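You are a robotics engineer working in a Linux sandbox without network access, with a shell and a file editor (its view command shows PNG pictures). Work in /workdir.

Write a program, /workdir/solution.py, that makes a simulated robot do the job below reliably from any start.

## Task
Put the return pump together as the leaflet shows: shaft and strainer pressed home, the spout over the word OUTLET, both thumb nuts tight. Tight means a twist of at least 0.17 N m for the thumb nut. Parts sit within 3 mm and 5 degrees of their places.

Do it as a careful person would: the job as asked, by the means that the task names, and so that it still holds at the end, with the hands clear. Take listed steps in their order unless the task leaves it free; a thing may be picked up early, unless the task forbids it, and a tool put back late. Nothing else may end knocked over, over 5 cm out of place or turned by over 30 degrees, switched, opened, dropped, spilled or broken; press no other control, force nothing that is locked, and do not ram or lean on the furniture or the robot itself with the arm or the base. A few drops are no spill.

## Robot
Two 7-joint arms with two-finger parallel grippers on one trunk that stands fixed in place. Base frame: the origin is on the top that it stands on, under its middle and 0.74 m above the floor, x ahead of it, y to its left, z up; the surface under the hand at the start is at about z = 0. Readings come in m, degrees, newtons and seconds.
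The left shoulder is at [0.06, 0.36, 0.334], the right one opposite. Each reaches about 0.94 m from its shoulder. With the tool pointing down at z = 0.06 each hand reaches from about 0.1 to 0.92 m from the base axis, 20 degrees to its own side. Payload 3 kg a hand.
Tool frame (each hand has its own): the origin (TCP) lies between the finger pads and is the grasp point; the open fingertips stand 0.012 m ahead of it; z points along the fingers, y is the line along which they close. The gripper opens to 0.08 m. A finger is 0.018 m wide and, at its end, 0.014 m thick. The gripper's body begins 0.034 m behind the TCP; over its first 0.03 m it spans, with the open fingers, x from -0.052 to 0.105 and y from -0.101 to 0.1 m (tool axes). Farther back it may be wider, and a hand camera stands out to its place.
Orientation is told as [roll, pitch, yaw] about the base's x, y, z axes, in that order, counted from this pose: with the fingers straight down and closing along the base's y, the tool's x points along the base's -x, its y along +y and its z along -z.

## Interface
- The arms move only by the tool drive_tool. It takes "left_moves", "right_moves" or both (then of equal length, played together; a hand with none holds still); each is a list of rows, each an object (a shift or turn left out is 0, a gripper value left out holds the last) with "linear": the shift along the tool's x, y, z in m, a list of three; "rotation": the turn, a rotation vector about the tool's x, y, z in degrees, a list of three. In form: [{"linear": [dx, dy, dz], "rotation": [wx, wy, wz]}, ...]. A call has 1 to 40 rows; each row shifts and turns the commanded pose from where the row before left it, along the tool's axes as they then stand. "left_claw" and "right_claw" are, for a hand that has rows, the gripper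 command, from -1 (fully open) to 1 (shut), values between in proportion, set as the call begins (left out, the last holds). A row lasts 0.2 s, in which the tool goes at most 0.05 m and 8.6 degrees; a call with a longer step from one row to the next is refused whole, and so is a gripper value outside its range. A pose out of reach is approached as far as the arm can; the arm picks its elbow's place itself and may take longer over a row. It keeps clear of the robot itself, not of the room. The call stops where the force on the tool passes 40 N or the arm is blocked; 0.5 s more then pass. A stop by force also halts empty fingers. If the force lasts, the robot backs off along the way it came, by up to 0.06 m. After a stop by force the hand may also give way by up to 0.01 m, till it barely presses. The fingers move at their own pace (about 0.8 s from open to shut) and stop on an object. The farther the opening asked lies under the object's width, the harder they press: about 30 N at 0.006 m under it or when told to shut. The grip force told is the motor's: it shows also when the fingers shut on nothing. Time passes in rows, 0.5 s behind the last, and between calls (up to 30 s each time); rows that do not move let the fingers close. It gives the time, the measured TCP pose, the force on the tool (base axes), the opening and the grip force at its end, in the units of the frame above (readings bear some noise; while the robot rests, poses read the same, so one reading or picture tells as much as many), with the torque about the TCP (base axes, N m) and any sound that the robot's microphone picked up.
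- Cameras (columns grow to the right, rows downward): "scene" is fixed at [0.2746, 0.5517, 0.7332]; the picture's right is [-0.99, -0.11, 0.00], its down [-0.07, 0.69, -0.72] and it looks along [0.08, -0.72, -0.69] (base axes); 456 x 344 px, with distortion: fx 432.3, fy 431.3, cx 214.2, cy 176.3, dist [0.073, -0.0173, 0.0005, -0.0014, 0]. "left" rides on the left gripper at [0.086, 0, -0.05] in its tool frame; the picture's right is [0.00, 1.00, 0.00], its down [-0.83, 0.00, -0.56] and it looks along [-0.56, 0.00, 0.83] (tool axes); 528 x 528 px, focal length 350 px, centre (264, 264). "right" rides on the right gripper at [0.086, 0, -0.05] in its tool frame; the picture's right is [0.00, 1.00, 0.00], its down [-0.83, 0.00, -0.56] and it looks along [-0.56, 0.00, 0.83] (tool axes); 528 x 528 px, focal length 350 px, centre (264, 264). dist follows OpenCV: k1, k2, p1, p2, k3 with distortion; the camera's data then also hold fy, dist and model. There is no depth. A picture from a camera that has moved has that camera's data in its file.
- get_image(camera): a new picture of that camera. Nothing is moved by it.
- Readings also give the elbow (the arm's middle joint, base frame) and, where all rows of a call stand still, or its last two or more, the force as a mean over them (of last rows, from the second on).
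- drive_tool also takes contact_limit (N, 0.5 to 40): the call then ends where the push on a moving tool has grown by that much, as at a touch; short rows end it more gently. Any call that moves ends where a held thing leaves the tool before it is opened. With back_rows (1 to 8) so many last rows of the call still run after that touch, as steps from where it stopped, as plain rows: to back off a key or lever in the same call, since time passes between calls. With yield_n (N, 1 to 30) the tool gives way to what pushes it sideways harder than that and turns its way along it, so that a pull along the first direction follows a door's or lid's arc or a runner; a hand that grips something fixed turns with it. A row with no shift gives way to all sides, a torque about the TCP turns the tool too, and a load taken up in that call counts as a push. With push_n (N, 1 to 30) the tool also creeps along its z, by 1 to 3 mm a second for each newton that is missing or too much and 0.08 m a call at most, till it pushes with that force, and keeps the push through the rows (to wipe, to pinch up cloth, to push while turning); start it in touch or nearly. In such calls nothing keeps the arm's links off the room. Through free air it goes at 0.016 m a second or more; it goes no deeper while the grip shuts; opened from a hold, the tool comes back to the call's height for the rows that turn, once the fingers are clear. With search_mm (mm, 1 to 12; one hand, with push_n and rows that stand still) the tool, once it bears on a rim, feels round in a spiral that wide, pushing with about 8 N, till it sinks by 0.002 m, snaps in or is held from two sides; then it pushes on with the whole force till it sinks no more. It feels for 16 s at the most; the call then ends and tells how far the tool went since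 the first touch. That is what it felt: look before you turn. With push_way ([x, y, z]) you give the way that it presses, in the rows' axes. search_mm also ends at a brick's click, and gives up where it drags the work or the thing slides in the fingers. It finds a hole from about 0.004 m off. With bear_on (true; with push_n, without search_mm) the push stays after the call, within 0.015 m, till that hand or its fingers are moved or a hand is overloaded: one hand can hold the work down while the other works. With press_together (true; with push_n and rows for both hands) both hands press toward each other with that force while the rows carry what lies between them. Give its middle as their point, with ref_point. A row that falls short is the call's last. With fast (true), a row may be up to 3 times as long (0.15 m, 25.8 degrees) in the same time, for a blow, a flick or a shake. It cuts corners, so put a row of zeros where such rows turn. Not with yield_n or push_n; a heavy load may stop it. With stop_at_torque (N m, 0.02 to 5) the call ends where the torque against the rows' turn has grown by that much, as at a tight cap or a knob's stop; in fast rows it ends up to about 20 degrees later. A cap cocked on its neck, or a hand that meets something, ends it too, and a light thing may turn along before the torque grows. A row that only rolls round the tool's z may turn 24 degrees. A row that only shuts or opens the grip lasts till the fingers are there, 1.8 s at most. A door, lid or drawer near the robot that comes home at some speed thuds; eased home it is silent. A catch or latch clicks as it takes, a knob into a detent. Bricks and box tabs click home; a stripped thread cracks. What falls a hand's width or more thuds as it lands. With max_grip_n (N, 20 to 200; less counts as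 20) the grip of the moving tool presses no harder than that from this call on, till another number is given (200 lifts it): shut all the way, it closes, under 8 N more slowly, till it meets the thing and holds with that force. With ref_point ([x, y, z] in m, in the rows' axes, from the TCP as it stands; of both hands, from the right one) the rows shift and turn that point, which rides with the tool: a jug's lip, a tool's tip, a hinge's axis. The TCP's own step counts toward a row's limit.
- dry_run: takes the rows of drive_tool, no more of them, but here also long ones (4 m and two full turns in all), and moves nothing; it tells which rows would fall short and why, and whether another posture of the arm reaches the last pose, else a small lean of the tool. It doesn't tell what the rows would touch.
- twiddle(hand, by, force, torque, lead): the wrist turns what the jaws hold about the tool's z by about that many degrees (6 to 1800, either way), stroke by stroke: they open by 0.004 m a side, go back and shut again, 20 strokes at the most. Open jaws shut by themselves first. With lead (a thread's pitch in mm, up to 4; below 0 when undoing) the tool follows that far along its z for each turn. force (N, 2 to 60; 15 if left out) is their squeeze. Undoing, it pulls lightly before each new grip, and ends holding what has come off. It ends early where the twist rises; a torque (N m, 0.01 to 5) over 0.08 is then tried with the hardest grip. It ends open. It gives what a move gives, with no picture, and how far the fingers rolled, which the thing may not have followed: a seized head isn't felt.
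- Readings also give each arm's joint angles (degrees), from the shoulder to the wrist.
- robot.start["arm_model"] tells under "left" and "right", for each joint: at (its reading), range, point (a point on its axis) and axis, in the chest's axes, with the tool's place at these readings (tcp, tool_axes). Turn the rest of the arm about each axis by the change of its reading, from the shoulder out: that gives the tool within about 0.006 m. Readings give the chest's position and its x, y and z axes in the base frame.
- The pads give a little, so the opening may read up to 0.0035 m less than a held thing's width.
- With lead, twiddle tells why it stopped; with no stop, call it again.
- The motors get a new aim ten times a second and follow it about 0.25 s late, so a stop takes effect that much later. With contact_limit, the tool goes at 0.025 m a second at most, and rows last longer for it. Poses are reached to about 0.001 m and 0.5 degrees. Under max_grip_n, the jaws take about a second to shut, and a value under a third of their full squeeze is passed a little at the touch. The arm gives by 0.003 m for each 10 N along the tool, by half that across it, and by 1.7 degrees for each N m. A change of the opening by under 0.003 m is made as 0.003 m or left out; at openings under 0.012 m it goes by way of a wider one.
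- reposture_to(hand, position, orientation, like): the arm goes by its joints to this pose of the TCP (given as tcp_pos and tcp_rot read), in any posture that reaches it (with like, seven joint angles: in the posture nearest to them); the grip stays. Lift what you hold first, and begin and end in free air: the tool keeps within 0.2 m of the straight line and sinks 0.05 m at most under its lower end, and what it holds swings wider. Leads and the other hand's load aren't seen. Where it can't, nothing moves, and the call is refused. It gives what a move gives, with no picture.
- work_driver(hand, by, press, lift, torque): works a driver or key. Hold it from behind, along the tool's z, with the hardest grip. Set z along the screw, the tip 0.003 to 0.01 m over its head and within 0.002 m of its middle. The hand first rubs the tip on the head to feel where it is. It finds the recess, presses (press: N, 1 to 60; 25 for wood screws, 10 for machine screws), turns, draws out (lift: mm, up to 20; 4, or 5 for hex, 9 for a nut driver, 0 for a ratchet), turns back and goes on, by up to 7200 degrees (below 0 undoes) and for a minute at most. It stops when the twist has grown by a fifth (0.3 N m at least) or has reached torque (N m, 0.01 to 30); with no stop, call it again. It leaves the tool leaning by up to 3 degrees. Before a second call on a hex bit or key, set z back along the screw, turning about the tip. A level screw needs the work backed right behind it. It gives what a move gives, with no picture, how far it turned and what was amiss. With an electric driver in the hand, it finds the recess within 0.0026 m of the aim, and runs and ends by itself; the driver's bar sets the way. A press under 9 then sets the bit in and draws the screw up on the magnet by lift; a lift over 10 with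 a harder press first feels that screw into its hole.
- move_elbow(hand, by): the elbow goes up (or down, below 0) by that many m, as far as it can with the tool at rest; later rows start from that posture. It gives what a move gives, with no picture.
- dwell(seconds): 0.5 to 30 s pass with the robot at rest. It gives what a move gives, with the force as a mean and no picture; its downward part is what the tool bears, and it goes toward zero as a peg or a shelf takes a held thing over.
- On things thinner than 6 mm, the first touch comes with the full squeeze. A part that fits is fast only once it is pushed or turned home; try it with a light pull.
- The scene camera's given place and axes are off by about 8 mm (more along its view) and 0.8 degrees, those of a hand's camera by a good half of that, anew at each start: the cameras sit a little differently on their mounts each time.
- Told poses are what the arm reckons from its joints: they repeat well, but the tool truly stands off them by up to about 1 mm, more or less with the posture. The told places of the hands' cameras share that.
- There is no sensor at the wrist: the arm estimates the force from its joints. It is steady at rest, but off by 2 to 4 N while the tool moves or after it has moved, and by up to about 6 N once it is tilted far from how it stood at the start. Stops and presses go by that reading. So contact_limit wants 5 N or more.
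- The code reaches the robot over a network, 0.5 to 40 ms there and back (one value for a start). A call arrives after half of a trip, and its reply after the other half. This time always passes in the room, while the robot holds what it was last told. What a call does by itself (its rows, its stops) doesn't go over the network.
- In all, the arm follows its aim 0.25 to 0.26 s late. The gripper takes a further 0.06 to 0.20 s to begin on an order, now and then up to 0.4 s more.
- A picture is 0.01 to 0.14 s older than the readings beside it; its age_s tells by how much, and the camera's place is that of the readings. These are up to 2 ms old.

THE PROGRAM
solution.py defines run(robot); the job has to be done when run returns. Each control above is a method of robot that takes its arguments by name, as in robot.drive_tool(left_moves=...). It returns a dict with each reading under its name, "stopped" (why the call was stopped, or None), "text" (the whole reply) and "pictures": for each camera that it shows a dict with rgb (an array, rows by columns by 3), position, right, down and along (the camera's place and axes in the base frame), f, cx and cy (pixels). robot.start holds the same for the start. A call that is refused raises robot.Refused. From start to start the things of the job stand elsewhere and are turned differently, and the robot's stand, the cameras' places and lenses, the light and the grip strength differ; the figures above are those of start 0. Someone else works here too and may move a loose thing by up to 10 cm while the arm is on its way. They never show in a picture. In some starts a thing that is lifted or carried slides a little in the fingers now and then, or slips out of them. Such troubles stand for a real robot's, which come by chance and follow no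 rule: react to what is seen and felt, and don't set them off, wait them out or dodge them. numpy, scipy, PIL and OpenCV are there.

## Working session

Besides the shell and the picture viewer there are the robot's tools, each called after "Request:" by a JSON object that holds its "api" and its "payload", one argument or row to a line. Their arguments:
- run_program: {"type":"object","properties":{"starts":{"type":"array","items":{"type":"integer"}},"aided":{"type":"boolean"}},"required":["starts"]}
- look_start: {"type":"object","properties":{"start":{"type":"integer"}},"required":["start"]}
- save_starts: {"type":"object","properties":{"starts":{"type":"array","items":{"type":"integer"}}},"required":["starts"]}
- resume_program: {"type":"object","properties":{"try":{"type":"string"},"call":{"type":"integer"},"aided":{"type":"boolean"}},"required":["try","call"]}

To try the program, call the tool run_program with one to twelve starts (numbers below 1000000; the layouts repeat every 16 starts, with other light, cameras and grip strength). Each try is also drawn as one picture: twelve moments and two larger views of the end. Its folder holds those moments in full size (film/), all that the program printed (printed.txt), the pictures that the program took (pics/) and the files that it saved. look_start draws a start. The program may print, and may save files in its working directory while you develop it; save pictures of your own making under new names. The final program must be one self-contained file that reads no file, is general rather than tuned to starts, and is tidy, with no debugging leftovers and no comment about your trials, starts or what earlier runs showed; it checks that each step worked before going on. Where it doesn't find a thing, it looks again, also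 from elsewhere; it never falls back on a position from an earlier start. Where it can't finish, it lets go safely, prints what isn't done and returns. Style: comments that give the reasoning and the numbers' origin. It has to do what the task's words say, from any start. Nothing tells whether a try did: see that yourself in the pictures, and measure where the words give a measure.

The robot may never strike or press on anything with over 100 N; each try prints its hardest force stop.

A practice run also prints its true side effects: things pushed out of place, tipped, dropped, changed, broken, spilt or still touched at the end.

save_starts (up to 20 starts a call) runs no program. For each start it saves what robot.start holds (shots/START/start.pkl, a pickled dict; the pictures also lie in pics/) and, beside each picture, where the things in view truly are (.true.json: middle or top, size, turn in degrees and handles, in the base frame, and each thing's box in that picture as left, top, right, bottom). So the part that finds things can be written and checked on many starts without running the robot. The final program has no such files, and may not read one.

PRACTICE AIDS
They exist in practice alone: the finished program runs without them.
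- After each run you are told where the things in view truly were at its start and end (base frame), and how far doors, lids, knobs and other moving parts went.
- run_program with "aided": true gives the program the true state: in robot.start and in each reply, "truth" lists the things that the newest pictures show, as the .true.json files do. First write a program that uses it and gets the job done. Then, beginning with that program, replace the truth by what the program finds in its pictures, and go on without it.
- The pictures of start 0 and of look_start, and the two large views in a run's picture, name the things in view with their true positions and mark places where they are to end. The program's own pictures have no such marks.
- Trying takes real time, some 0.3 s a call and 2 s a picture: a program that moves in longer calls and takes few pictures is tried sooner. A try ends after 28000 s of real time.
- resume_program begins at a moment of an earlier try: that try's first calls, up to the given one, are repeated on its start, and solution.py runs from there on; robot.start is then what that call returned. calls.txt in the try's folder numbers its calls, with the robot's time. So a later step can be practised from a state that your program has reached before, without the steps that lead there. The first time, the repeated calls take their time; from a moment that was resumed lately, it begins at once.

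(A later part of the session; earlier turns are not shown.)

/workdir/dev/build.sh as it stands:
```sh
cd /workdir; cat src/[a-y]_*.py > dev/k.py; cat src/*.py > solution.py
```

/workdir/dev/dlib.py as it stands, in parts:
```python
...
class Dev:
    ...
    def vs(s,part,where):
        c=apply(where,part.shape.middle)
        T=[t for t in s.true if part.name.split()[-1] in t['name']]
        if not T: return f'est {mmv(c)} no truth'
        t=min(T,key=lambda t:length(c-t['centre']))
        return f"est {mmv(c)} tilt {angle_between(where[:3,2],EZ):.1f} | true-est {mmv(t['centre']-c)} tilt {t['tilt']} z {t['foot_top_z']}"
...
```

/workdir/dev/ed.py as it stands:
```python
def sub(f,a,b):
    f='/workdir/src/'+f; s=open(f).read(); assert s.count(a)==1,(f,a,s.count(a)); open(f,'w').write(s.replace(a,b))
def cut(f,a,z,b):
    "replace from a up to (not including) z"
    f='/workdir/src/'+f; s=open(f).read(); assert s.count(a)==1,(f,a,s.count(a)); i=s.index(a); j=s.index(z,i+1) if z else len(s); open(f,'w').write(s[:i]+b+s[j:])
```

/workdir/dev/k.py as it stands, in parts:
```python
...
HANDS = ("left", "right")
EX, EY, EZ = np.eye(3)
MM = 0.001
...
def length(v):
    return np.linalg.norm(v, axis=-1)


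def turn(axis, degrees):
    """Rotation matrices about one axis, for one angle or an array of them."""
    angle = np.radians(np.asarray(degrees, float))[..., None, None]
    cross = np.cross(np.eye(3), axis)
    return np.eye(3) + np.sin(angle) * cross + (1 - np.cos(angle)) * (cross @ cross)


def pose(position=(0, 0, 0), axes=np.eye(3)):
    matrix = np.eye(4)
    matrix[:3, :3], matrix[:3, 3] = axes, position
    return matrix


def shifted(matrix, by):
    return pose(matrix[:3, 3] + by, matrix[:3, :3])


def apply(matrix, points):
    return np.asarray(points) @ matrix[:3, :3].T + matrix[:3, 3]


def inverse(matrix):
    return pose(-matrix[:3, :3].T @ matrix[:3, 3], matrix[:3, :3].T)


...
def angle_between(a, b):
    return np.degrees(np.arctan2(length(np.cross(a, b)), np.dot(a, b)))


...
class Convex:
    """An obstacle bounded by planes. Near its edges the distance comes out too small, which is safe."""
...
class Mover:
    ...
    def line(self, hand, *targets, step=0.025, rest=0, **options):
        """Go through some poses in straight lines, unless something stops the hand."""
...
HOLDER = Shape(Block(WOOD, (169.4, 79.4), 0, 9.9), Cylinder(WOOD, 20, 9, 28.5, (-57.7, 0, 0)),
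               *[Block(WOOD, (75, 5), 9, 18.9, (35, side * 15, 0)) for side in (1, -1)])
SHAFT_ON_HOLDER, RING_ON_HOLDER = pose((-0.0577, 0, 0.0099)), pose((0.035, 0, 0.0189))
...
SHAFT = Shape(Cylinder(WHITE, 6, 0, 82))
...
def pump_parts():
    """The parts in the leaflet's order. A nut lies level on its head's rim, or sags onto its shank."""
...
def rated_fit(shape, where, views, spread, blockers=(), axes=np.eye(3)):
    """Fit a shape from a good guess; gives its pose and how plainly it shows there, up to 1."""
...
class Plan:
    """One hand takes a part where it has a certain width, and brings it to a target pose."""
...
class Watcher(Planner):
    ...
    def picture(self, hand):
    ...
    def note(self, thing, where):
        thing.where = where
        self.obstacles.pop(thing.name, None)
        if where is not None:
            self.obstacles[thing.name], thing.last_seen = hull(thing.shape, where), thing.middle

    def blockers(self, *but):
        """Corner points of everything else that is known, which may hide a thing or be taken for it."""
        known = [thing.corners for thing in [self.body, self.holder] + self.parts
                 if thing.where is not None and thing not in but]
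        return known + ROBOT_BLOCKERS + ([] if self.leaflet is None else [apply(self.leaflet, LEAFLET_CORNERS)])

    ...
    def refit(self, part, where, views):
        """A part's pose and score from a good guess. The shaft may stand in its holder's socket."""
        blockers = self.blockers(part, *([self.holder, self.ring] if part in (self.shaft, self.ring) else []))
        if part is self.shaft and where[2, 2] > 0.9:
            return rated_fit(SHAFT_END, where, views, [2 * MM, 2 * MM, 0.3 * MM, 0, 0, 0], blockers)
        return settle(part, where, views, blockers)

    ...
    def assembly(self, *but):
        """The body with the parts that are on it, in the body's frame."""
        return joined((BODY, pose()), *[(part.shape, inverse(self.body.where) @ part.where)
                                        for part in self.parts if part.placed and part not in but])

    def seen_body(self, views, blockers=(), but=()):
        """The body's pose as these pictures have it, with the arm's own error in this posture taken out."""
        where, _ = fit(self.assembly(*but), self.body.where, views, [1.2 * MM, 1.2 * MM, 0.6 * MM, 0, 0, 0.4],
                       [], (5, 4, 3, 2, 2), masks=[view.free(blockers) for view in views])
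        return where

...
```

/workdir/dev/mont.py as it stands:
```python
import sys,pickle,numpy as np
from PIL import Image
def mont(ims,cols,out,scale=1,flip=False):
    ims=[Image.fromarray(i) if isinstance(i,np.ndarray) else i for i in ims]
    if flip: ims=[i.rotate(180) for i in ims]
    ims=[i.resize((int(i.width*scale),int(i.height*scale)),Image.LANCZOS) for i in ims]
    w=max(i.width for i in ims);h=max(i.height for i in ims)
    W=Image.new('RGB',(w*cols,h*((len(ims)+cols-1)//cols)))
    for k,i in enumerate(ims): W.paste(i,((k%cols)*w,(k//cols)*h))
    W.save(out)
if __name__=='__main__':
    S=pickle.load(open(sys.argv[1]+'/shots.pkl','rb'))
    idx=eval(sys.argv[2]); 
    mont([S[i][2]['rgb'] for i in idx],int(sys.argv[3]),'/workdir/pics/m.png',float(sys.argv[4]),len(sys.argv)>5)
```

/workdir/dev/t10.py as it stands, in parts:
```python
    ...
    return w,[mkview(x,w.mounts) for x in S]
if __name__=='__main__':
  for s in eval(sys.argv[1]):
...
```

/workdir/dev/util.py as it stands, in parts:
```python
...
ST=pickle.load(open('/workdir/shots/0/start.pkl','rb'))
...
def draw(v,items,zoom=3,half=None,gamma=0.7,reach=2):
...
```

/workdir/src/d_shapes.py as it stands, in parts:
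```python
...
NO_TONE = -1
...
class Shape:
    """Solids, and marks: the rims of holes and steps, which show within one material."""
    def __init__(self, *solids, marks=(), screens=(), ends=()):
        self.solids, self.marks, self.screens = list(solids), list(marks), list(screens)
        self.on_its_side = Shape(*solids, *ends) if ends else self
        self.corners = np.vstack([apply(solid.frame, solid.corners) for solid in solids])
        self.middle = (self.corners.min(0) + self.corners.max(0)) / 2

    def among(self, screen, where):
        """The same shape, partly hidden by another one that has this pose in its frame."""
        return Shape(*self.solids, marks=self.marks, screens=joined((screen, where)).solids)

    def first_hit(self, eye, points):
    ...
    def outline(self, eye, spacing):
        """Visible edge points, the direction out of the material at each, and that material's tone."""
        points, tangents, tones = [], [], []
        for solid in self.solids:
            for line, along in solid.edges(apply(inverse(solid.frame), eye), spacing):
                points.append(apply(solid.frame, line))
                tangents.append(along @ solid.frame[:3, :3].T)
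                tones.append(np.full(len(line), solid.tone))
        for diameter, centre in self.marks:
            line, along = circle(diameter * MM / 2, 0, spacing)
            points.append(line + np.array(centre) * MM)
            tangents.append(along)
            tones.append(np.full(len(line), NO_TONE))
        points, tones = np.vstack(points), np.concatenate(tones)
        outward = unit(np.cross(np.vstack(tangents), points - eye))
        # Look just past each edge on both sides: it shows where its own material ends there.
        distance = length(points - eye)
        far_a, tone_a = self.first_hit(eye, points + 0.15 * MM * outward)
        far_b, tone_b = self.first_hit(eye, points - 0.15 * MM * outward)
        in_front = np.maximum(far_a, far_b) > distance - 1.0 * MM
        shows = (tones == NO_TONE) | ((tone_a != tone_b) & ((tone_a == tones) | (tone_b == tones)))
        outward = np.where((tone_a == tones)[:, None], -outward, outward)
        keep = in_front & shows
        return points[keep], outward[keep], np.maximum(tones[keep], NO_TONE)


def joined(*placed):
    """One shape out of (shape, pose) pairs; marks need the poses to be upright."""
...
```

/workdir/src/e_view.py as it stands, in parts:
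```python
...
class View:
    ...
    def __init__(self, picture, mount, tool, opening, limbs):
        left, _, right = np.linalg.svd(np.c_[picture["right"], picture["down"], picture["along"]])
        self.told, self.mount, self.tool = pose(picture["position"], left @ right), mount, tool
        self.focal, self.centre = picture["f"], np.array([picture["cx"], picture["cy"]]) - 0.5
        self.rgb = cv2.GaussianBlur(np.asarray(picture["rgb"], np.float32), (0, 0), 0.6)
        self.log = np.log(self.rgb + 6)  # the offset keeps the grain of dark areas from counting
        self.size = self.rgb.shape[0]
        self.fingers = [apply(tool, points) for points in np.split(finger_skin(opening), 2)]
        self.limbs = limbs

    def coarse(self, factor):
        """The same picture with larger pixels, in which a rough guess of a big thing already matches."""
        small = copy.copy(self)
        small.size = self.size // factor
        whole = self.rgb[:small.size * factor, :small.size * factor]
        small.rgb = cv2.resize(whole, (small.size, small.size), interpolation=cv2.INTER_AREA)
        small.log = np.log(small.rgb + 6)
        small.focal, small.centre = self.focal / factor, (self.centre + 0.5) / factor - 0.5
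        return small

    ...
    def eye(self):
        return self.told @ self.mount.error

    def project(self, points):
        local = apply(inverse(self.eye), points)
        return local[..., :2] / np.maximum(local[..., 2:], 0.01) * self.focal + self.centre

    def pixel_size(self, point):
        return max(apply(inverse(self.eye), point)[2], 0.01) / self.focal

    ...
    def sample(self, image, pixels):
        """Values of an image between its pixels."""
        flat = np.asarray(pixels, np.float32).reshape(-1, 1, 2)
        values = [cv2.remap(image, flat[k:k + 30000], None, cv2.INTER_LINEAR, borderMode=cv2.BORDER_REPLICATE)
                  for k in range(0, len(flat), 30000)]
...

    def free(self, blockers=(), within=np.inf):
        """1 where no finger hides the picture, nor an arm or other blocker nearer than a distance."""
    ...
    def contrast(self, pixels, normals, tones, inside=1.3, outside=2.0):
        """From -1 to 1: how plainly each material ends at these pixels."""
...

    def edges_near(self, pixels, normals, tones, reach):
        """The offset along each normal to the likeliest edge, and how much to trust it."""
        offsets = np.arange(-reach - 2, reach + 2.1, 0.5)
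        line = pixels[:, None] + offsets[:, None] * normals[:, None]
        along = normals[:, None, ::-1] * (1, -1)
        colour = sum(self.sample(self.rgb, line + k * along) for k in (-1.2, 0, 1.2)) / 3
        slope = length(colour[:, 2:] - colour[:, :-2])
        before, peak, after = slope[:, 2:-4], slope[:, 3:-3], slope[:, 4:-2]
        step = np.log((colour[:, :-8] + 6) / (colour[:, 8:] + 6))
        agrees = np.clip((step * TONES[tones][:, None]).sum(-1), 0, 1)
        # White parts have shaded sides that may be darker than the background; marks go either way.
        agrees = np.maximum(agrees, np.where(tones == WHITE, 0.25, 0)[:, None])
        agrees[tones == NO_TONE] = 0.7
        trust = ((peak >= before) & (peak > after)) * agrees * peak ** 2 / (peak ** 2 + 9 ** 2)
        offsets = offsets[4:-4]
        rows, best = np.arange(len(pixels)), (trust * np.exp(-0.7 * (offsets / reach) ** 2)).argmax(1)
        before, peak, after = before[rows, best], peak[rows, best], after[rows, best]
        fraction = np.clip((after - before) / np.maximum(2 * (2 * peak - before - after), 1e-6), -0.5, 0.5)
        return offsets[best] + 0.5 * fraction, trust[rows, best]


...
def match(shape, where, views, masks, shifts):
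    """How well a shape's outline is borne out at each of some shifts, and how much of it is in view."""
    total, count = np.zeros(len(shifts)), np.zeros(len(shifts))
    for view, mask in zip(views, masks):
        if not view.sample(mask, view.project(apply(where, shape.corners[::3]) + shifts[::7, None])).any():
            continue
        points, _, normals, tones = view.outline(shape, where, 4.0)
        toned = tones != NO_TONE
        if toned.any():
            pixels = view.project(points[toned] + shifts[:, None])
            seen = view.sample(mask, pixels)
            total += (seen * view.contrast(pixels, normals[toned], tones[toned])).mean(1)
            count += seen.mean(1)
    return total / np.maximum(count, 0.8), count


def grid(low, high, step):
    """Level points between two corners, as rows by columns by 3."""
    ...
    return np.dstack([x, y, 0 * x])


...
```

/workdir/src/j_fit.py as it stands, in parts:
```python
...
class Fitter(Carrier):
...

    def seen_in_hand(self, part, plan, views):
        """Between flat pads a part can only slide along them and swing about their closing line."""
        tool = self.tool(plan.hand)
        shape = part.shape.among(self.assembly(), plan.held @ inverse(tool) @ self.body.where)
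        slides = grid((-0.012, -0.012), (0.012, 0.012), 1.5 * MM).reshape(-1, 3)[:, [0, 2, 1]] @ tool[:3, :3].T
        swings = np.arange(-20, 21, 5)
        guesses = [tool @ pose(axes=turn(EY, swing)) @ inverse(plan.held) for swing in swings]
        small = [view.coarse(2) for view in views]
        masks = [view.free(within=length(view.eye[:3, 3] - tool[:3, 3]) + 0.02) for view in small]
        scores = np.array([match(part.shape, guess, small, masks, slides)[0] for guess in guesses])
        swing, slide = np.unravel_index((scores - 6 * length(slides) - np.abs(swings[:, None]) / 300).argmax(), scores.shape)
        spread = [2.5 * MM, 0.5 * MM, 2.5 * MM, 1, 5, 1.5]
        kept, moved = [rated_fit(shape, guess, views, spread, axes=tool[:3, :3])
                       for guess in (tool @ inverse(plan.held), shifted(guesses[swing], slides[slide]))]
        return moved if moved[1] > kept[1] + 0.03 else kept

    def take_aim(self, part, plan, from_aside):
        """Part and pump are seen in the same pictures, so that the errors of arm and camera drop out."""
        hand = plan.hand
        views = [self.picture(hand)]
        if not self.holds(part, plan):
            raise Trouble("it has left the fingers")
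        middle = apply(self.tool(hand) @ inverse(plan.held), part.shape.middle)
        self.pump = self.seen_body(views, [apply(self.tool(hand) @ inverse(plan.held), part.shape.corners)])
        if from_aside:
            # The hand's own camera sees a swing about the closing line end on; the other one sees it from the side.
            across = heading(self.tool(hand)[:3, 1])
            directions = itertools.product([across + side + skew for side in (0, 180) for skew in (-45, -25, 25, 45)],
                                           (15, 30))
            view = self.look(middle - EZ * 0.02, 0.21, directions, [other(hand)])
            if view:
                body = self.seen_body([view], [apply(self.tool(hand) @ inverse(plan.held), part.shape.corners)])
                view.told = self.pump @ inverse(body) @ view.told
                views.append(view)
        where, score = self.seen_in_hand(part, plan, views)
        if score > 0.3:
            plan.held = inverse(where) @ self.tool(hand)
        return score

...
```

View /workdir/pics/m.png

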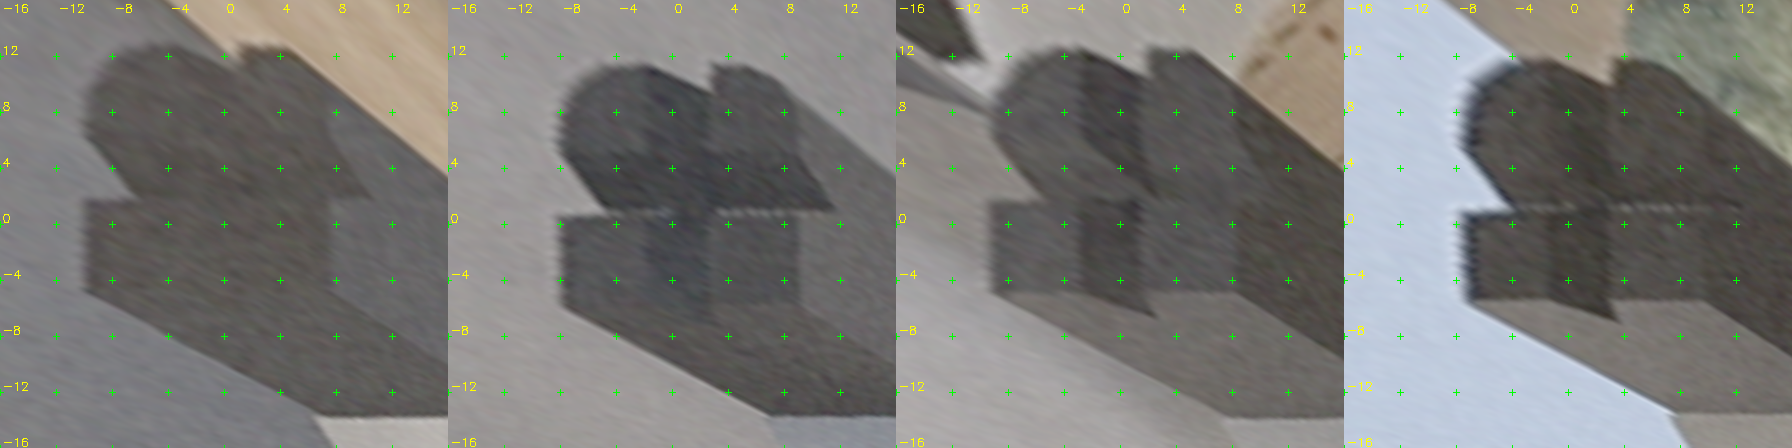

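```bash
cd /workdir && cut -c1-200 runs/037_start7/log.txt | grep -n -i -A28 "PLAN impeller" | tail -26; cut -c1-200 runs/037_start7/log.txt | grep -A40 "PLAN seal" | head -60
```

```text
39-163 266   inhand 1 0.49 est [288.9  79.4 171.7] tilt 0.2 | true-est [1.1 0.6 0.3] tilt 0 z [0.138, 0.205] moved(tool) [-0.6  0.5 -0.1] [ 0.1  0.  -0. ] pump [ 0.2 -0.1  0.4] shot 25
40-165 268   inhand 1 0.4 est [289.3  78.6 156.3] tilt 0.3 | true-est [ 0.7  0.4 -0.3] tilt 0 z [0.123, 0.189] moved(tool) [-0.  -0.1 -0. ] [-0.1 -0.1 -0. ] pump [0.2 0.1 0.6] shot 26
41-166 269     enter right [290.3  78.3 180. ] F ('inst', [-1.4, -1.8, 0.1]) gap 0.0364   
42-167 270     enter right [290.2  78.4 177.4] F [-1.78, -1.41, -0.11] gap 0.0364   
43-168 272     enter right [290.7  78.2 175.8] F ('inst', [-1.5, -1.0, 1.1]) gap 0.0364 stopped in row 7 (right hand): the force on the tool changed by as much as was asked; the   
44-169 273     enter right [290.7  78.2 175.8] F [-1.43, -1.01, 0.97] gap 0.0364   
45-169 273   ENTER False level 113.8 off [ 0.8 -0.7]
46-172 275   inhand 1 0.42 est [288.8  79.3 156. ] tilt 0.5 | true-est [ 1.2  0.7 -0. ] tilt 0 z [0.123, 0.189] moved(tool) [-0.   0.2  0.1] [ 0.1  0.1 -0. ] pump [-0.   0.2  0.4] shot 27
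47-173 276     enter right [289.5  79.2 179.1] F ('inst', [-1.6, -1.3, 0.9]) gap 0.0364   
48-174 278     enter right [289.6  79.1 176.7] F [-1.29, -1.67, 1.28] gap 0.0364   
49-175 281     enter right [290.6  80.3 167.6] F ('inst', [-0.7, -1.4, 2.6]) gap 0.0364 stopped in row 14 (right hand): the force on the tool changed by as much as was asked; the  
50-176 282     enter right [290.6  80.2 167.6] F [-0.64, -1.28, 1.84] gap 0.0364   
51-176 282   ENTER True level 105.7 off [0.6 1.2]
52-177 284     press right [291.5  80.8 166.7] F [-0.72, -0.97, 9.17] gap 0.0364   
53-178 286     press right [291.3  81.1 160.9] F [-0.77, -0.74, 8.9] gap 0.0364   
54-179 289     press right [291.2  80.6 156.3] F [-0.69, -0.36, 9.53] gap 0.0364   
55-180 291     press right [291.6  80.9 151.3] F [-1.38, -1.02, 9.08] gap 0.0364   
56-181 293     press right [291.2  80.9 146.8] F [-1.36, -1.01, 8.83] gap 0.0364   
57-182 295     press right [291.   80.5 144.6] F [-3.88, -4.35, 16.95] gap 0.0364   
58-183 297     press right [290.8  80.1 136.8] F [0.51, -1.7, 8.87] gap 0.0363   
59-184 299     press right [290.7  80.2 132.1] F [-0.26, -2.07, 8.73] gap 0.0363   
60-185 301     press right [290.7  80.2 126.6] F [0.13, -1.19, 9.16] gap 0.0363   
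61-186 304     press right [290.7  80.1 121.6] F [0.34, -1.45, 8.88] gap 0.0363   
62-187 306     press right [290.5  80.2 117.3] F [-0.58, -0.67, 9.3] gap 0.0363   
63-188 308     press right [290.7  80.  111.7] F [-0.47, 0.13, 9.69] gap 0.0363   
64-189 309     press right [290.7  79.7 110.5] F [-0.46, 0.05, 9.6] gap 0.0363   
199 322 PLAN seal ring [372.2 314.9  19.4] (np.float64(2.9), 'right', 'tilt', 0, 'camera up', 'w', 5, '', array([289.2,  79.1, 112.5]))
206 337   refit seal ring 0.94 est [372.1 314.5  20.1] tilt 0.0 | true-est [0.9 0.5 0.9] tilt 0 z [0.019, 0.023] shot 29
209 339   refit seal ring 0.98 est [372.1 314.4  20.4] tilt 0.0 | true-est [0.9 0.6 0.6] tilt 0 z [0.019, 0.023] shot 30
225 362   inhand 1 0.9 est [289.5  78.1 150.9] tilt 0.2 | true-est [0.5 0.9 1.1] tilt 0 z [0.15, 0.154] moved(tool) [ 0.5 -0.2  0.4] [-0.1 -0.   0. ] pump [0.2 0.  0.4] shot 31
227 363   inhand 1 0.89 est [289.8  78.2 127.9] tilt 0.3 | true-est [0.2 0.8 1.1] tilt 0 z [0.127, 0.131] moved(tool) [ 0.5 -0.2 -0.3] [-0.   0.2  0. ] pump [ 0.1 -0.2  0.5] shot 32
228 364     enter right [315.1  79.5 129.4] F ('inst', [0.6, -2.6, 1.0]) gap 0.0046   
229 366     enter right [315.3  79.6 127.6] F [0.79, -2.17, 1.25] gap 0.0046   
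230 368     enter right [315.2  79.4 123.3] F [1.45, -2.79, 1.33] gap 0.0046   
231 369     enter right [315.2  79.4 123.3] F [1.44, -2.79, 1.34] gap 0.0046   
231 369   ENTER True level 113.1 off [ 0.2 -0.4]
235 372   onpump seal ring 1 0.87 [0.9 0.  0.3] est [289.2  78.2  85.8] tilt 0.4 | true-est [0.8 0.8 0.2] tilt 0 z [0.084, 0.088] shot 33
235 372 CHECKPOINT 2 cpu 52
235 372 PLAN cover [189.1 -33.7  21.1] (np.float64(1.0), 'left', 'tilt', 15, 'camera up', 'w', 29, '', array([289.2,  79.1,  87.5]))
245 392   refit cover 0.88 est [189.3 -32.7  21.1] tilt 0.0 | true-est [ 0.7 -0.3 -0.1] tilt 0 z [0.0, 0.042] shot 34
245 392   refit first thumb nut 0.75 est [ 248.8 -133.6   12.7] tilt 89.3 | true-est [ 1.2 -0.4  0.3] tilt 90 z [0.0, 0.025] shot 34
245 392   refit strainer 0.92 est [279.  -50.3  17. ] tilt 90.4 | true-est [ 1.  -0.7  1. ] tilt 90 z [-0.005, 0.042] shot 34
248 393   refit cover 0.86 est [189.2 -32.7  21.1] tilt 0.0 | true-est [ 0.8 -0.3 -0.1] tilt 0 z [0.0, 0.042] shot 35
263 411   inhand 1 0.78 est [272.9  79.6 158.8] tilt 0.3 | true-est [0.1 0.4 0.2] tilt 0 z [0.138, 0.181] moved(tool) [ 0.5 -0.2  1.2] [ 0.   0.3 -0.3] pump [ 0.3  0.9 -0.1] shot 36
265 413   inhand 1 0.77 est [273.   80.  134.1] tilt 0.3 | true-est [-0.  -0.   0.9] tilt 1 z [0.113, 0.157] moved(tool) [-0.  -0.2  0.2] [-0.1 -0.2 -0.1] pump [ 0.1  1.1 -0.1] shot 37
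266 414     enter left [290.3  80.1 148.1] F ('inst', [-0.4, -1.1, 0.2]) gap 0.027   
267 416     enter left [290.1  80.1 145.9] F [-0.35, -1.74, 0.69] gap 0.027   
268 420     enter left [290.3  80.3 129.6] F [-0.2, -1.13, 0.0] gap 0.027   
269 422     enter left [290.3  80.3 129.6] F [-0.19, -1.11, 0.03] gap 0.027   
269 422   ENTER True level 89.1 off [0.5 0.8]
270 423     press left [290.3  80.1 128.6] F [-0.62, -0.73, 1.19] gap 0.027   
271 424     press left [290.3  79.9 128.5] F [-1.0, -0.28, 3.63] gap 0.027   
271 424   PRESS True level 88.0
275 428   onpump cover 1 0.79 [-1.2  0.6  0.7] est [273.7  80.3 109.1] tilt 0.2 | true-est [ 0.3  0.7 -0.1] tilt 0 z [0.088, 0.13] shot 38
275 428 CHECKPOINT 3 cpu 55
275 428 PLAN first thumb nut [ 249.4 -134.1   12.6] (np.float64(0.9), 'left', 'tilt', 90, 'camera up', 'w', 25, 'relay', array([ 206. , -180. ,   12.8]))
279 436   refit first thumb nut 0.81 est [ 249.1 -134.4   12.9] tilt 88.8 | true-est [0.9 0.4 0.1] tilt 90 z [0.0, 0.025] shot 39
282 437   refit first thumb nut 0.77 est [ 249.1 -134.    12.6] tilt 88.8 | true-est [0.9 0.  0.4] tilt 90 z [0.0, 0.025] shot 40
302 464   refit first thumb nut 0.31 est [ 222.7 -178.7   12.7] tilt 89.2 | true-est [-0.7  0.7 -1.7] tilt 77 z [-0.008, 0.029] shot 41
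302 464   spot first thumb nut est [ 221.4 -178.7   11.5] tilt 76.6 | true-est [ 0.6  0.7 -0.5] tilt 77 z [-0.008, 0.029]
302 464 PLAN first thumb nut [ 221.4 -178.7   11.5] (np.float64(2.3), 'right', 'tilt', 45, 'camera down', 'w', 25, '', array([289.1, 125.1,  98.5]))
312 486   refit first thumb nut 0.92 est [ 221.3 -179.7   11.4] tilt 76.6 | true-est [ 0.7  1.7 -0.4] tilt 77 z [-0.008, 0.029] shot 42
315 487   refit first thumb nut 0.79 est [ 221.2 -179.3   10.9] tilt 77.0 | true-est [0.8 1.3 0.1] tilt 77 z [-0.008, 0.029] shot 43
333 513   inhand 1 0.21 est [287.5 122.3 160.9] tilt 4.6 | true-est [ 1.5  2.7 15.1] tilt 1 z [0.157, 0.194] moved(tool) [ 6.5  0.  13.5] [-0.  -4.6 -0. ] pump [0.4 0.7 0.6] shot 44
339 526 REFUSED reposture_to reposture_to was refused: it found no way there; nothing moved
340 528 REFUSED reposture_to reposture_to was refused: it found no way there; nothing moved
341 531   inhand 1 0.36 est [290.6 127.  131.3] tilt 0.7 | true-est [-1.6 -2.   0.7] tilt 1 z [0.114, 0.151] moved(tool) [ 1.6  0.1 -1. ] [ 0.   0.7 -0.1] pump [0.3 0.  0.5] shot 45
```

```bash
cd /workdir/dev && python -c "
import pickle,cv2,numpy as np
from mont import mont
S=pickle.load(open('../runs/037_start7/shots.pkl','rb')); T=pickle.load(open('../runs/037_start1/shots.pkl','rb'))
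g=lambda a:(255*(a/255.)**0.7).astype(np.uint8)
mont([g(S[i][1]['rgb']) for i in (21,44,45)]+[g(T[i][1]['rgb']) for i in (27,28,30)],3,'../pics/m.png',0.9)
"
```

```text
(no output)
```

View /workdir/pics/m.png

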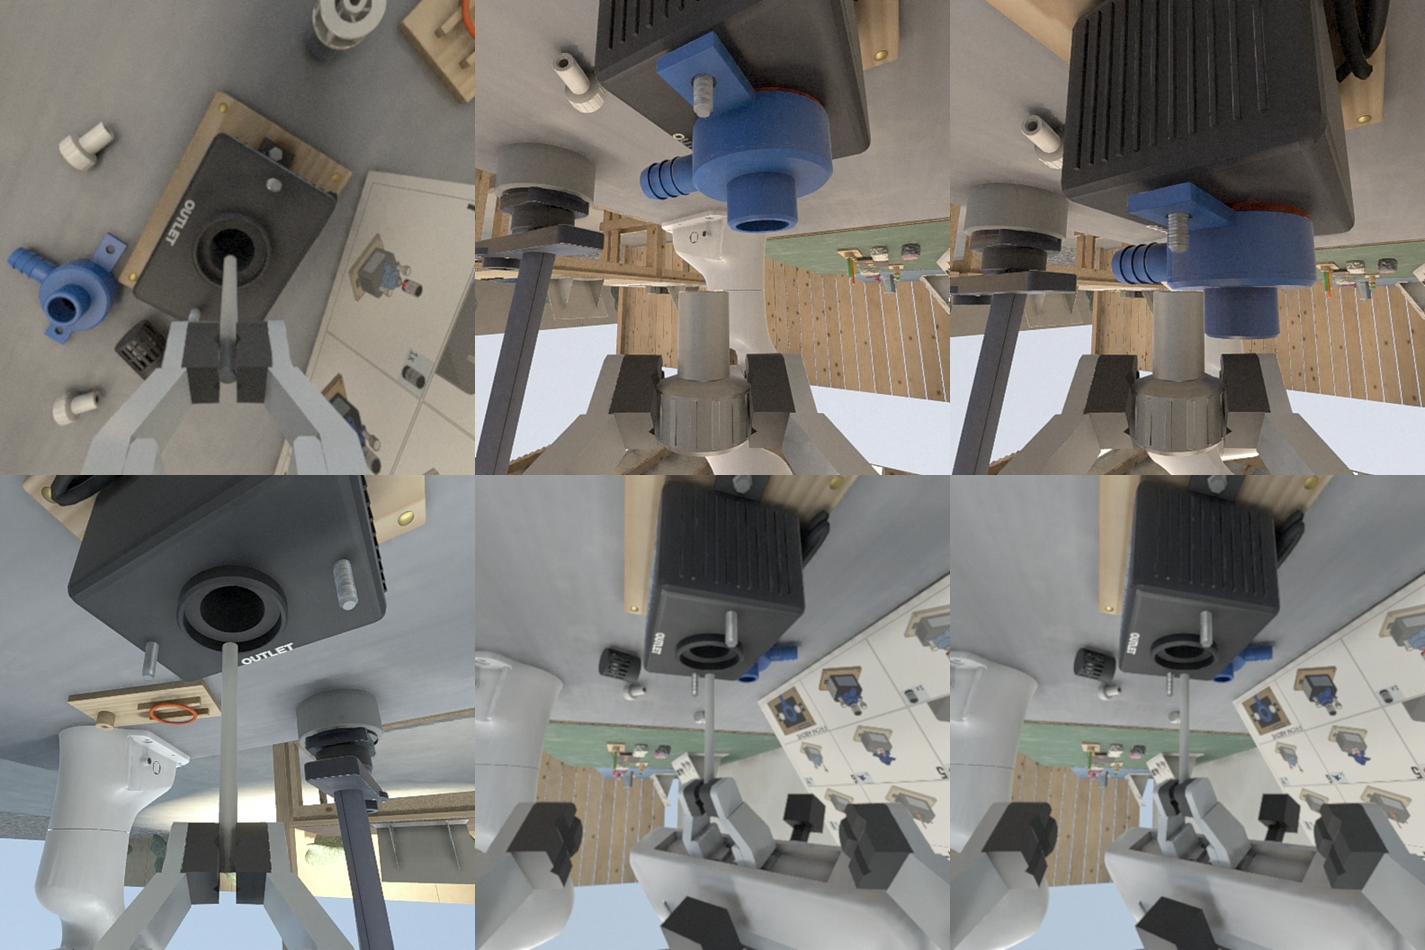

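```bash
cd /workdir/dev && cat > e1.py <<'E'
from ed import *
sub('d_shapes.py','''        self.on_its_side = Shape(*solids, *ends) if ends else self
''','''        self.on_its_side = Shape(*solids, *ends) if ends else self
        self.by_tone = True
''')
sub('d_shapes.py','''    def among(self, screen, where):
        """The same shape, partly hidden by another one that has this pose in its frame."""
        return Shape(*self.solids, marks=self.marks, screens=joined((screen, where)).solids)
''','''    def among(self, screen, where, by_tone=True):
        """The same shape, partly hidden by another one that has this pose in its frame.

        Seen from the side, against anything at all, its tones tell nothing and only its edges count.
        """
        shape = Shape(*self.solids, marks=self.marks, screens=joined((screen, where)).solids)
        shape.by_tone = by_tone
        return shape
''')
sub('d_shapes.py','''        return points[keep], outward[keep], np.maximum(tones[keep], NO_TONE)
''','''        return points[keep], outward[keep], np.where(self.by_tone & (tones >= 0), tones, NO_TONE)[keep]
''')
sub('e_view.py','''    def edges_near(self''','''    def edge_agreement(self, pixels, normals):
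        """From -1 to 1: how plainly an edge of any colours runs along at these pixels; clutter averages 0."""
        if self.slopes is None:
            dx, dy = cv2.Sobel(self.log, -1, 1, 0) / 8, cv2.Sobel(self.log, -1, 0, 1) / 8
            # With its angle doubled, a slope counts the same up and down; the grain's slopes stay under 0.03.
            self.slopes = np.dstack([(dx * dx - dy * dy).sum(2), (2 * dx * dy).sum(2)])
            self.slopes /= (dx * dx + dy * dy).sum(2, keepdims=True) + 0.03 ** 2
        x, y = normals.T
        return (self.sample(self.slopes, pixels) * np.c_[x * x - y * y, 2 * x * y]).sum(-1)

    def edges_near(self''')
sub('e_view.py','''        self.limbs = limbs
''','''        self.limbs, self.slopes = limbs, None
''')
sub('e_view.py','''        small.log = np.log(small.rgb + 6)
''','''        small.log, small.slopes = np.log(small.rgb + 6), None
''')
cut('e_view.py','''        toned = tones != NO_TONE
''','''    return total / np.maximum(count, 0.8)''','''        used = (tones != NO_TONE) | (not shape.by_tone)
        if used.any():
            pixels, normals = view.project(points[used] + shifts[:, None]), normals[used]
            seen = view.sample(mask, pixels)
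            plain = view.contrast(pixels, normals, tones[used]) if shape.by_tone else view.edge_agreement(pixels, normals)
            total += (seen * plain).mean(1)
            count += seen.mean(1)
''')
cut('j_fit.py','    def seen_in_hand','    def take_aim','''    def seen_in_hand(self, part, plan, views):
        """Between flat pads a part can only slide along them and swing about their closing line."""
        tool = self.tool(plan.hand)
        shape = part.shape.among(self.assembly(), plan.held @ inverse(tool) @ self.pump, by_tone=False)
        slides = grid((-0.012, -0.012), (0.012, 0.012), MM).reshape(-1, 3)[:, [0, 2, 1]] @ tool[:3, :3].T
        swing_step = np.degrees(1.5 * MM / length(part.shape.corners - plan.held[:3, 3]).max())
        swings = np.arange(-round(22 / swing_step), round(22 / swing_step) + 1) * swing_step
        guesses = [tool @ pose(axes=turn(EY, swing)) @ inverse(plan.held) for swing in swings]
        small = [view.coarse(max(1, int(0.9 * MM / view.pixel_size(tool[:3, 3])))) for view in views]
        masks = [view.free(within=length(view.eye[:3, 3] - tool[:3, 3]) + 0.02) for view in small]
        scores = np.array([match(shape, guess, small, masks, slides)[0] for guess in guesses])
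        # It most likely lies as it was taken, so a change has to show clearly.
        swing, slide = np.unravel_index((scores - 6 * length(slides) - np.abs(swings[:, None]) / 300).argmax(), scores.shape)
        spread = [1.5 * MM, 0.5 * MM, 1.5 * MM, 0.7, 2, 0.7]
        kept, moved = [rated_fit(shape, guess, views, spread, axes=tool[:3, :3])
                       for guess in (tool @ inverse(plan.held), shifted(guesses[swing], slides[slide]))]
        return moved if moved[1] > kept[1] + 0.06 else kept

''')
E
python e1.py && sh build.sh && cat > t21.py <<'E'
from util import *
import sys
class R:
    start=ST; Refused=Exception
def load(run,cp):
    m=Fitter(R()); c=pickle.load(open(f'{run}/cp_{cp}.pkl','rb'))
    for t,(w,l,p) in zip([m.body,m.holder]+m.parts,c['things']): m.note(t,w); t.last_seen=l; t.placed=p
    m.leaflet=c['leaflet']; m.obstacles['leaflet']=[Convex(pose(),*o) for o in c['obs']]
    for h in HANDS: m.mounts[h].error=c['mounts'][h]; m.mounts[h].known=True
    return m
def view(m,s):
    m.now.update(s[2]); m.call=lambda *a,**k:{'pictures':{s[0]:s[1]}}
    v=m.picture(s[0]); v.raw=s[1]['rgb']; return v
def vs(s,part,where):
    c=apply(where,part.shape.middle); T=[t for t in s[2]['truth'] if part.name.split()[-1] in t['name']]
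    if not T: return 'no truth'
    t=min(T,key=lambda t:length(c-t['centre']))
    return f"err {((t['centre']-c)*1000).round(1)} tilt {angle_between(where[:3,2],EZ):.1f}/{t['tilt']}"
NAMES=[p.name for p in pump_parts()]
if __name__=='__main__':
  ims=[]
  for run in sys.argv[1:]:
    S=pickle.load(open(run+'/shots.pkl','rb')); E=pickle.load(open(run+'/events.pkl','rb'))
    for e in E:
        if e[2]!='inhand': continue
        n,ns,_,name,prior,w,nv,pump=e[:8]; k=NAMES.index(name)
        m=load(run,'look' if k==0 else str(k-1)); part=m.parts[k]; m.pump=pump
        views=[view(m,s) for s in S[ns-nv:ns]]; hand=S[ns-nv][0]
        if nv>1:
            body=m.seen_body(views[1:],[apply(prior,part.shape.corners)]); views[1].told=pump@inverse(body)@views[1].told
        plan=Plan(0,hand,inverse(prior)@m.tool(hand))
        out=f'{run[-6:]} {ns} {name[:12]} prior {vs(S[ns-1],part,prior)}'
        for c in range(1,nv+1):
            t=time.time(); w,sc=m.seen_in_hand(part,plan,views[:c]); out+=f' | {sc:.2f} {vs(S[ns-1],part,w)}'
        print(out,f'{time.time()-t:.1f}s')
        sh=part.shape.among(m.assembly(),inverse(w)@pump,False)
        ims+=[draw(v,[(sh,w)],300) for v in views]
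  mont(ims[:24],6,'../pics/m.png')
E
python t21.py ../runs/037_start{7,1,3}
```

```text
start7 21 shaft prior err [ 0.1 -0.7  1.1] tilt 0.2/0 | 0.98 err [ 1.7 -2.5  8.6] tilt 7.8/0 0.2s
start7 22 shaft prior err [ 2.3 -3.2  6. ] tilt 0.1/7 | 0.95 err [ 2.1 -3.1  5.9] tilt 0.1/7 0.2s
start7 26 impeller prior err [0.4 0.8 0.4] tilt 0.2/0 | 0.77 err [1.1 0.5 0.3] tilt 0.2/0 0.4s
start7 27 impeller prior err [ 0.8  0.5 -0.3] tilt 0.2/0 | 0.77 err [ 0.6  0.5 -0.3] tilt 0.2/0 0.4s
start7 28 impeller prior err [ 1.   0.6 -0.1] tilt 0.4/0 | 0.76 err [1.2 0.6 0. ] tilt 0.5/0 0.3s
start7 32 seal ring prior err [0.7 0.4 0.7] tilt 0.1/0 | 0.88 err [0.5 0.9 1.1] tilt 0.2/0 0.3s
start7 33 seal ring prior err [0.4 0.3 1.4] tilt 0.2/0 | 0.87 err [0.2 0.7 1.1] tilt 0.3/0 0.3s
start7 37 cover prior err [-0.   1.  -0.8] tilt 0.1/0 | 0.81 err [0.2 0.2 0.2] tilt 0.2/0 0.6s
start7 38 cover prior err [-0.3  0.   0.7] tilt 0.3/1 | 0.82 err [ 0.  -0.1  1. ] tilt 0.3/1 0.6s
start7 45 first thumb  prior err [-0.2 -0.3  0.9] tilt 0.0/1 | 0.73 err [-0.   0.3  0.3] tilt 1.3/1 0.2s
start7 46 first thumb  prior err [-0.7 -0.7  0.2] tilt 0.0/1 | 0.70 err [-0.3  0.1 -0.5] tilt 0.7/1 0.2s
start1 27 shaft prior err [-0.5  0.9 -0.7] tilt 0.1/0 | 0.74 err [-0.3  0.4 -0.5] tilt 0.5/0 0.2s
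start1 29 shaft prior err [-1.2  0.9 -0.6] tilt 0.1/0 | 0.86 err [-0.8  0.4 -0.2] tilt 0.4/0 | 0.79 err [-1.4  0.8 -1.2] tilt 0.3/0 0.5s
start1 31 shaft prior err [-1.2  0.9 -0.6] tilt 0.1/0 | 0.87 err [-0.8  0.5 -0.4] tilt 0.4/0 | 0.78 err [-1.4  0.8 -1.4] tilt 0.3/0 0.5s
start1 33 shaft prior err [-1.2  0.9 -0.6] tilt 0.1/0 | 0.87 err [-0.8  0.5 -0.4] tilt 0.4/0 | 0.79 err [-1.4  0.8 -1.4] tilt 0.3/0 0.5s
start1 35 shaft prior err [-1.2  0.9 -0.6] tilt 0.1/0 | 0.85 err [-0.8  0.5 -0.4] tilt 0.4/0 | 0.77 err [-1.4  0.9 -1.4] tilt 0.3/0 0.5s
start3 21 shaft prior err [0.5 0.5 1. ] tilt 0.1/0 | 0.28 err [0.8 0.5 1. ] tilt 0.2/0 0.2s
start3 22 shaft prior err [0.3 0.8 0.8] tilt 0.1/0 | 0.33 err [0.7 0.6 0.8] tilt 0.0/0 0.2s
start3 26 impeller prior err [ 0.1 -1.4 -1. ] tilt 0.3/0 | 0.74 err [ 0.4 -0.3 -1.3] tilt 0.5/0 0.4s
start3 28 impeller prior err [ 0.4  0.7 -0.1] tilt 0.2/0 | 0.72 err [ 0.1  1.1 -0.3] tilt 0.3/0 | 0.70 err [ 0.2  0.4 -0.1] tilt 0.3/0 0.9s
start3 30 impeller prior err [ 0.5  0.3 -0.3] tilt 0.2/0 | 0.70 err [ 0.6  0.6 -0.8] tilt 0.5/0 | 0.71 err [ 0.6  0.4 -0.7] tilt 0.4/0 0.9s
```

```bash
cd /workdir/dev && cat > t22.py <<'E'
from t21 import *
ims=[]
for run in sys.argv[1:]:
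    S=pickle.load(open(run+'/shots.pkl','rb')); E=pickle.load(open(run+'/events.pkl','rb'))
    m=load(run,'look'); part=m.shaft
    for e in E:
        if e[2]!='refit' or e[3]!='shaft' or e[1]<19: continue
        n,ns,_,name,prior,w=e[:6]; v=view(m,S[ns-1])
        a,sa=m.refit(part,prior,[v]); bl=m.blockers(part,m.holder,m.ring)
        sh=SHAFT.among(HOLDER,inverse(SHAFT_ON_HOLDER),False)
        b,sb=rated_fit(sh,prior,[v],[2*MM,2*MM,0.3*MM,0,0,0],bl)
        both=joined((HOLDER,inverse(SHAFT_ON_HOLDER)),(SHAFT,pose())); both.by_tone=False
        c,sc=rated_fit(both,prior,[v],[2*MM,2*MM,0.5*MM,0,0,1],bl)
        off,so=rated_fit(sh,shifted(prior,(0.015,0.012,0)),[v],[2*MM,2*MM,0.3*MM,0,0,0],bl)
        print(run[-6:],ns,f'{sa:.2f}',vs(S[ns-1],part,a),f'| {sb:.2f}',vs(S[ns-1],part,b),f'| {sc:.2f}',vs(S[ns-1],part,c),f'off {so:.2f}')
        ims.append(draw(v,[(sh,b)],300))
mont(ims[:18],6,'../pics/m.png')
E
python t22.py ../runs/037_start{7,1,3,5}
```

```text
start7 19 0.92 err [ 0.9 -0.1  1.6] tilt 0.0/0 | 0.96 err [ 1.  -0.2  1.6] tilt 0.0/0 | 0.98 err [ 0.8 -0.1  1.3] tilt 0.0/0 off 0.00
start7 20 0.91 err [0.7 0.2 1.6] tilt 0.0/0 | 0.96 err [0.7 0.1 1.6] tilt 0.0/0 | 0.98 err [0.5 0.2 1.5] tilt 0.0/0 off 0.00
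start1 19 0.32 err [0.1 1.2 0.6] tilt 0.0/0 | 0.81 err [-1.1  0.3  0.6] tilt 0.0/0 | 0.82 err [-1.   0.4  0.7] tilt 0.0/0 off 0.00
start1 19 0.27 err [-1.1  0.5  0.5] tilt 0.0/0 | 0.81 err [-1.3  0.5  0.5] tilt 0.0/0 | 0.82 err [-1.1  0.4  0.6] tilt 0.0/0 off 0.00
start1 20 1.00 err [-0.4  0.6 -0.4] tilt 0.0/0 | 0.91 err [-0.3  0.4 -0.4] tilt 0.0/0 | 0.96 err [-0.4  1.  -0.4] tilt 0.0/0 off 0.00
start1 21 0.27 err [-0.4  0.7 -0.4] tilt 0.0/0 | 0.76 err [-0.9 -0.1 -0.4] tilt 0.0/0 | 0.78 err [-1.9  1.2 -0.2] tilt 0.0/0 off 0.00
start1 21 0.43 err [-0.5  1.1  0.5] tilt 0.0/0 | 0.86 err [-1.5  0.6  0.5] tilt 0.0/0 | 0.83 err [-1.2  0.5  0.6] tilt 0.0/0 off 0.00
start1 22 1.00 err [-0.3  0.6 -0.3] tilt 0.0/0 | 0.92 err [-0.1 -0.1 -0.3] tilt 0.0/0 | 0.98 err [-0.3  0.7 -0.4] tilt 0.0/0 off 0.00
start1 23 0.25 err [-1.4  0.9 -0.3] tilt 0.0/0 | 0.75 err [-0.8  0.  -0.3] tilt 0.0/0 | 0.78 err [-1.8  1.3 -0.1] tilt 0.0/0 off 0.00
start1 23 0.27 err [-1.3  0.7  0.4] tilt 0.0/0 | 0.81 err [-1.5  0.9  0.4] tilt 0.0/0 | 0.81 err [-1.3  0.7  0.5] tilt 0.0/0 off 0.00
start1 24 1.00 err [-0.4  0.9 -0.3] tilt 0.0/0 | 0.93 err [-0.3  0.4 -0.3] tilt 0.0/0 | 0.98 err [-0.5  0.9 -0.4] tilt 0.0/0 off 0.00
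start1 25 0.41 err [-0.6  1.3 -0.3] tilt 0.0/0 | 0.77 err [-1.1  0.1 -0.3] tilt 0.0/0 | 0.80 err [-1.5  0.8 -0.1] tilt 0.0/0 off 0.00
start1 26 0.42 err [-0.5  1.1 -0.3] tilt 0.0/0 | 0.82 err [-1.3  0.2 -0.3] tilt 0.0/0 | 0.82 err [-1.5  0.7  0.1] tilt 0.0/0 off 0.00
start3 19 0.91 err [-0.4  0.   0.4] tilt 0.0/0 | 0.94 err [-0.3  0.1  0.4] tilt 0.0/0 | 0.97 err [-0.2  0.3  0.2] tilt 0.0/0 off 0.38
start3 20 0.84 err [-0.4 -0.2  0.4] tilt 0.0/0 | 0.95 err [-0.4 -0.2  0.4] tilt 0.0/0 | 0.97 err [-0.2  0.2  0.2] tilt 0.0/0 off 0.28
start5 19 1.00 err [-1.3  0.1  0.8] tilt 0.0/0 | 0.85 err [-1.4  0.2  0.8] tilt 0.0/0 | 0.79 err [-1.4  0.2  0.8] tilt 0.0/0 off 0.00
start5 20 1.00 err [-1.1  0.2  0.8] tilt 0.0/0 | 0.83 err [-1.3  0.3  0.8] tilt 0.0/0 | 0.80 err [-1.3  0.4  0.8] tilt 0.0/0 off 0.00
```

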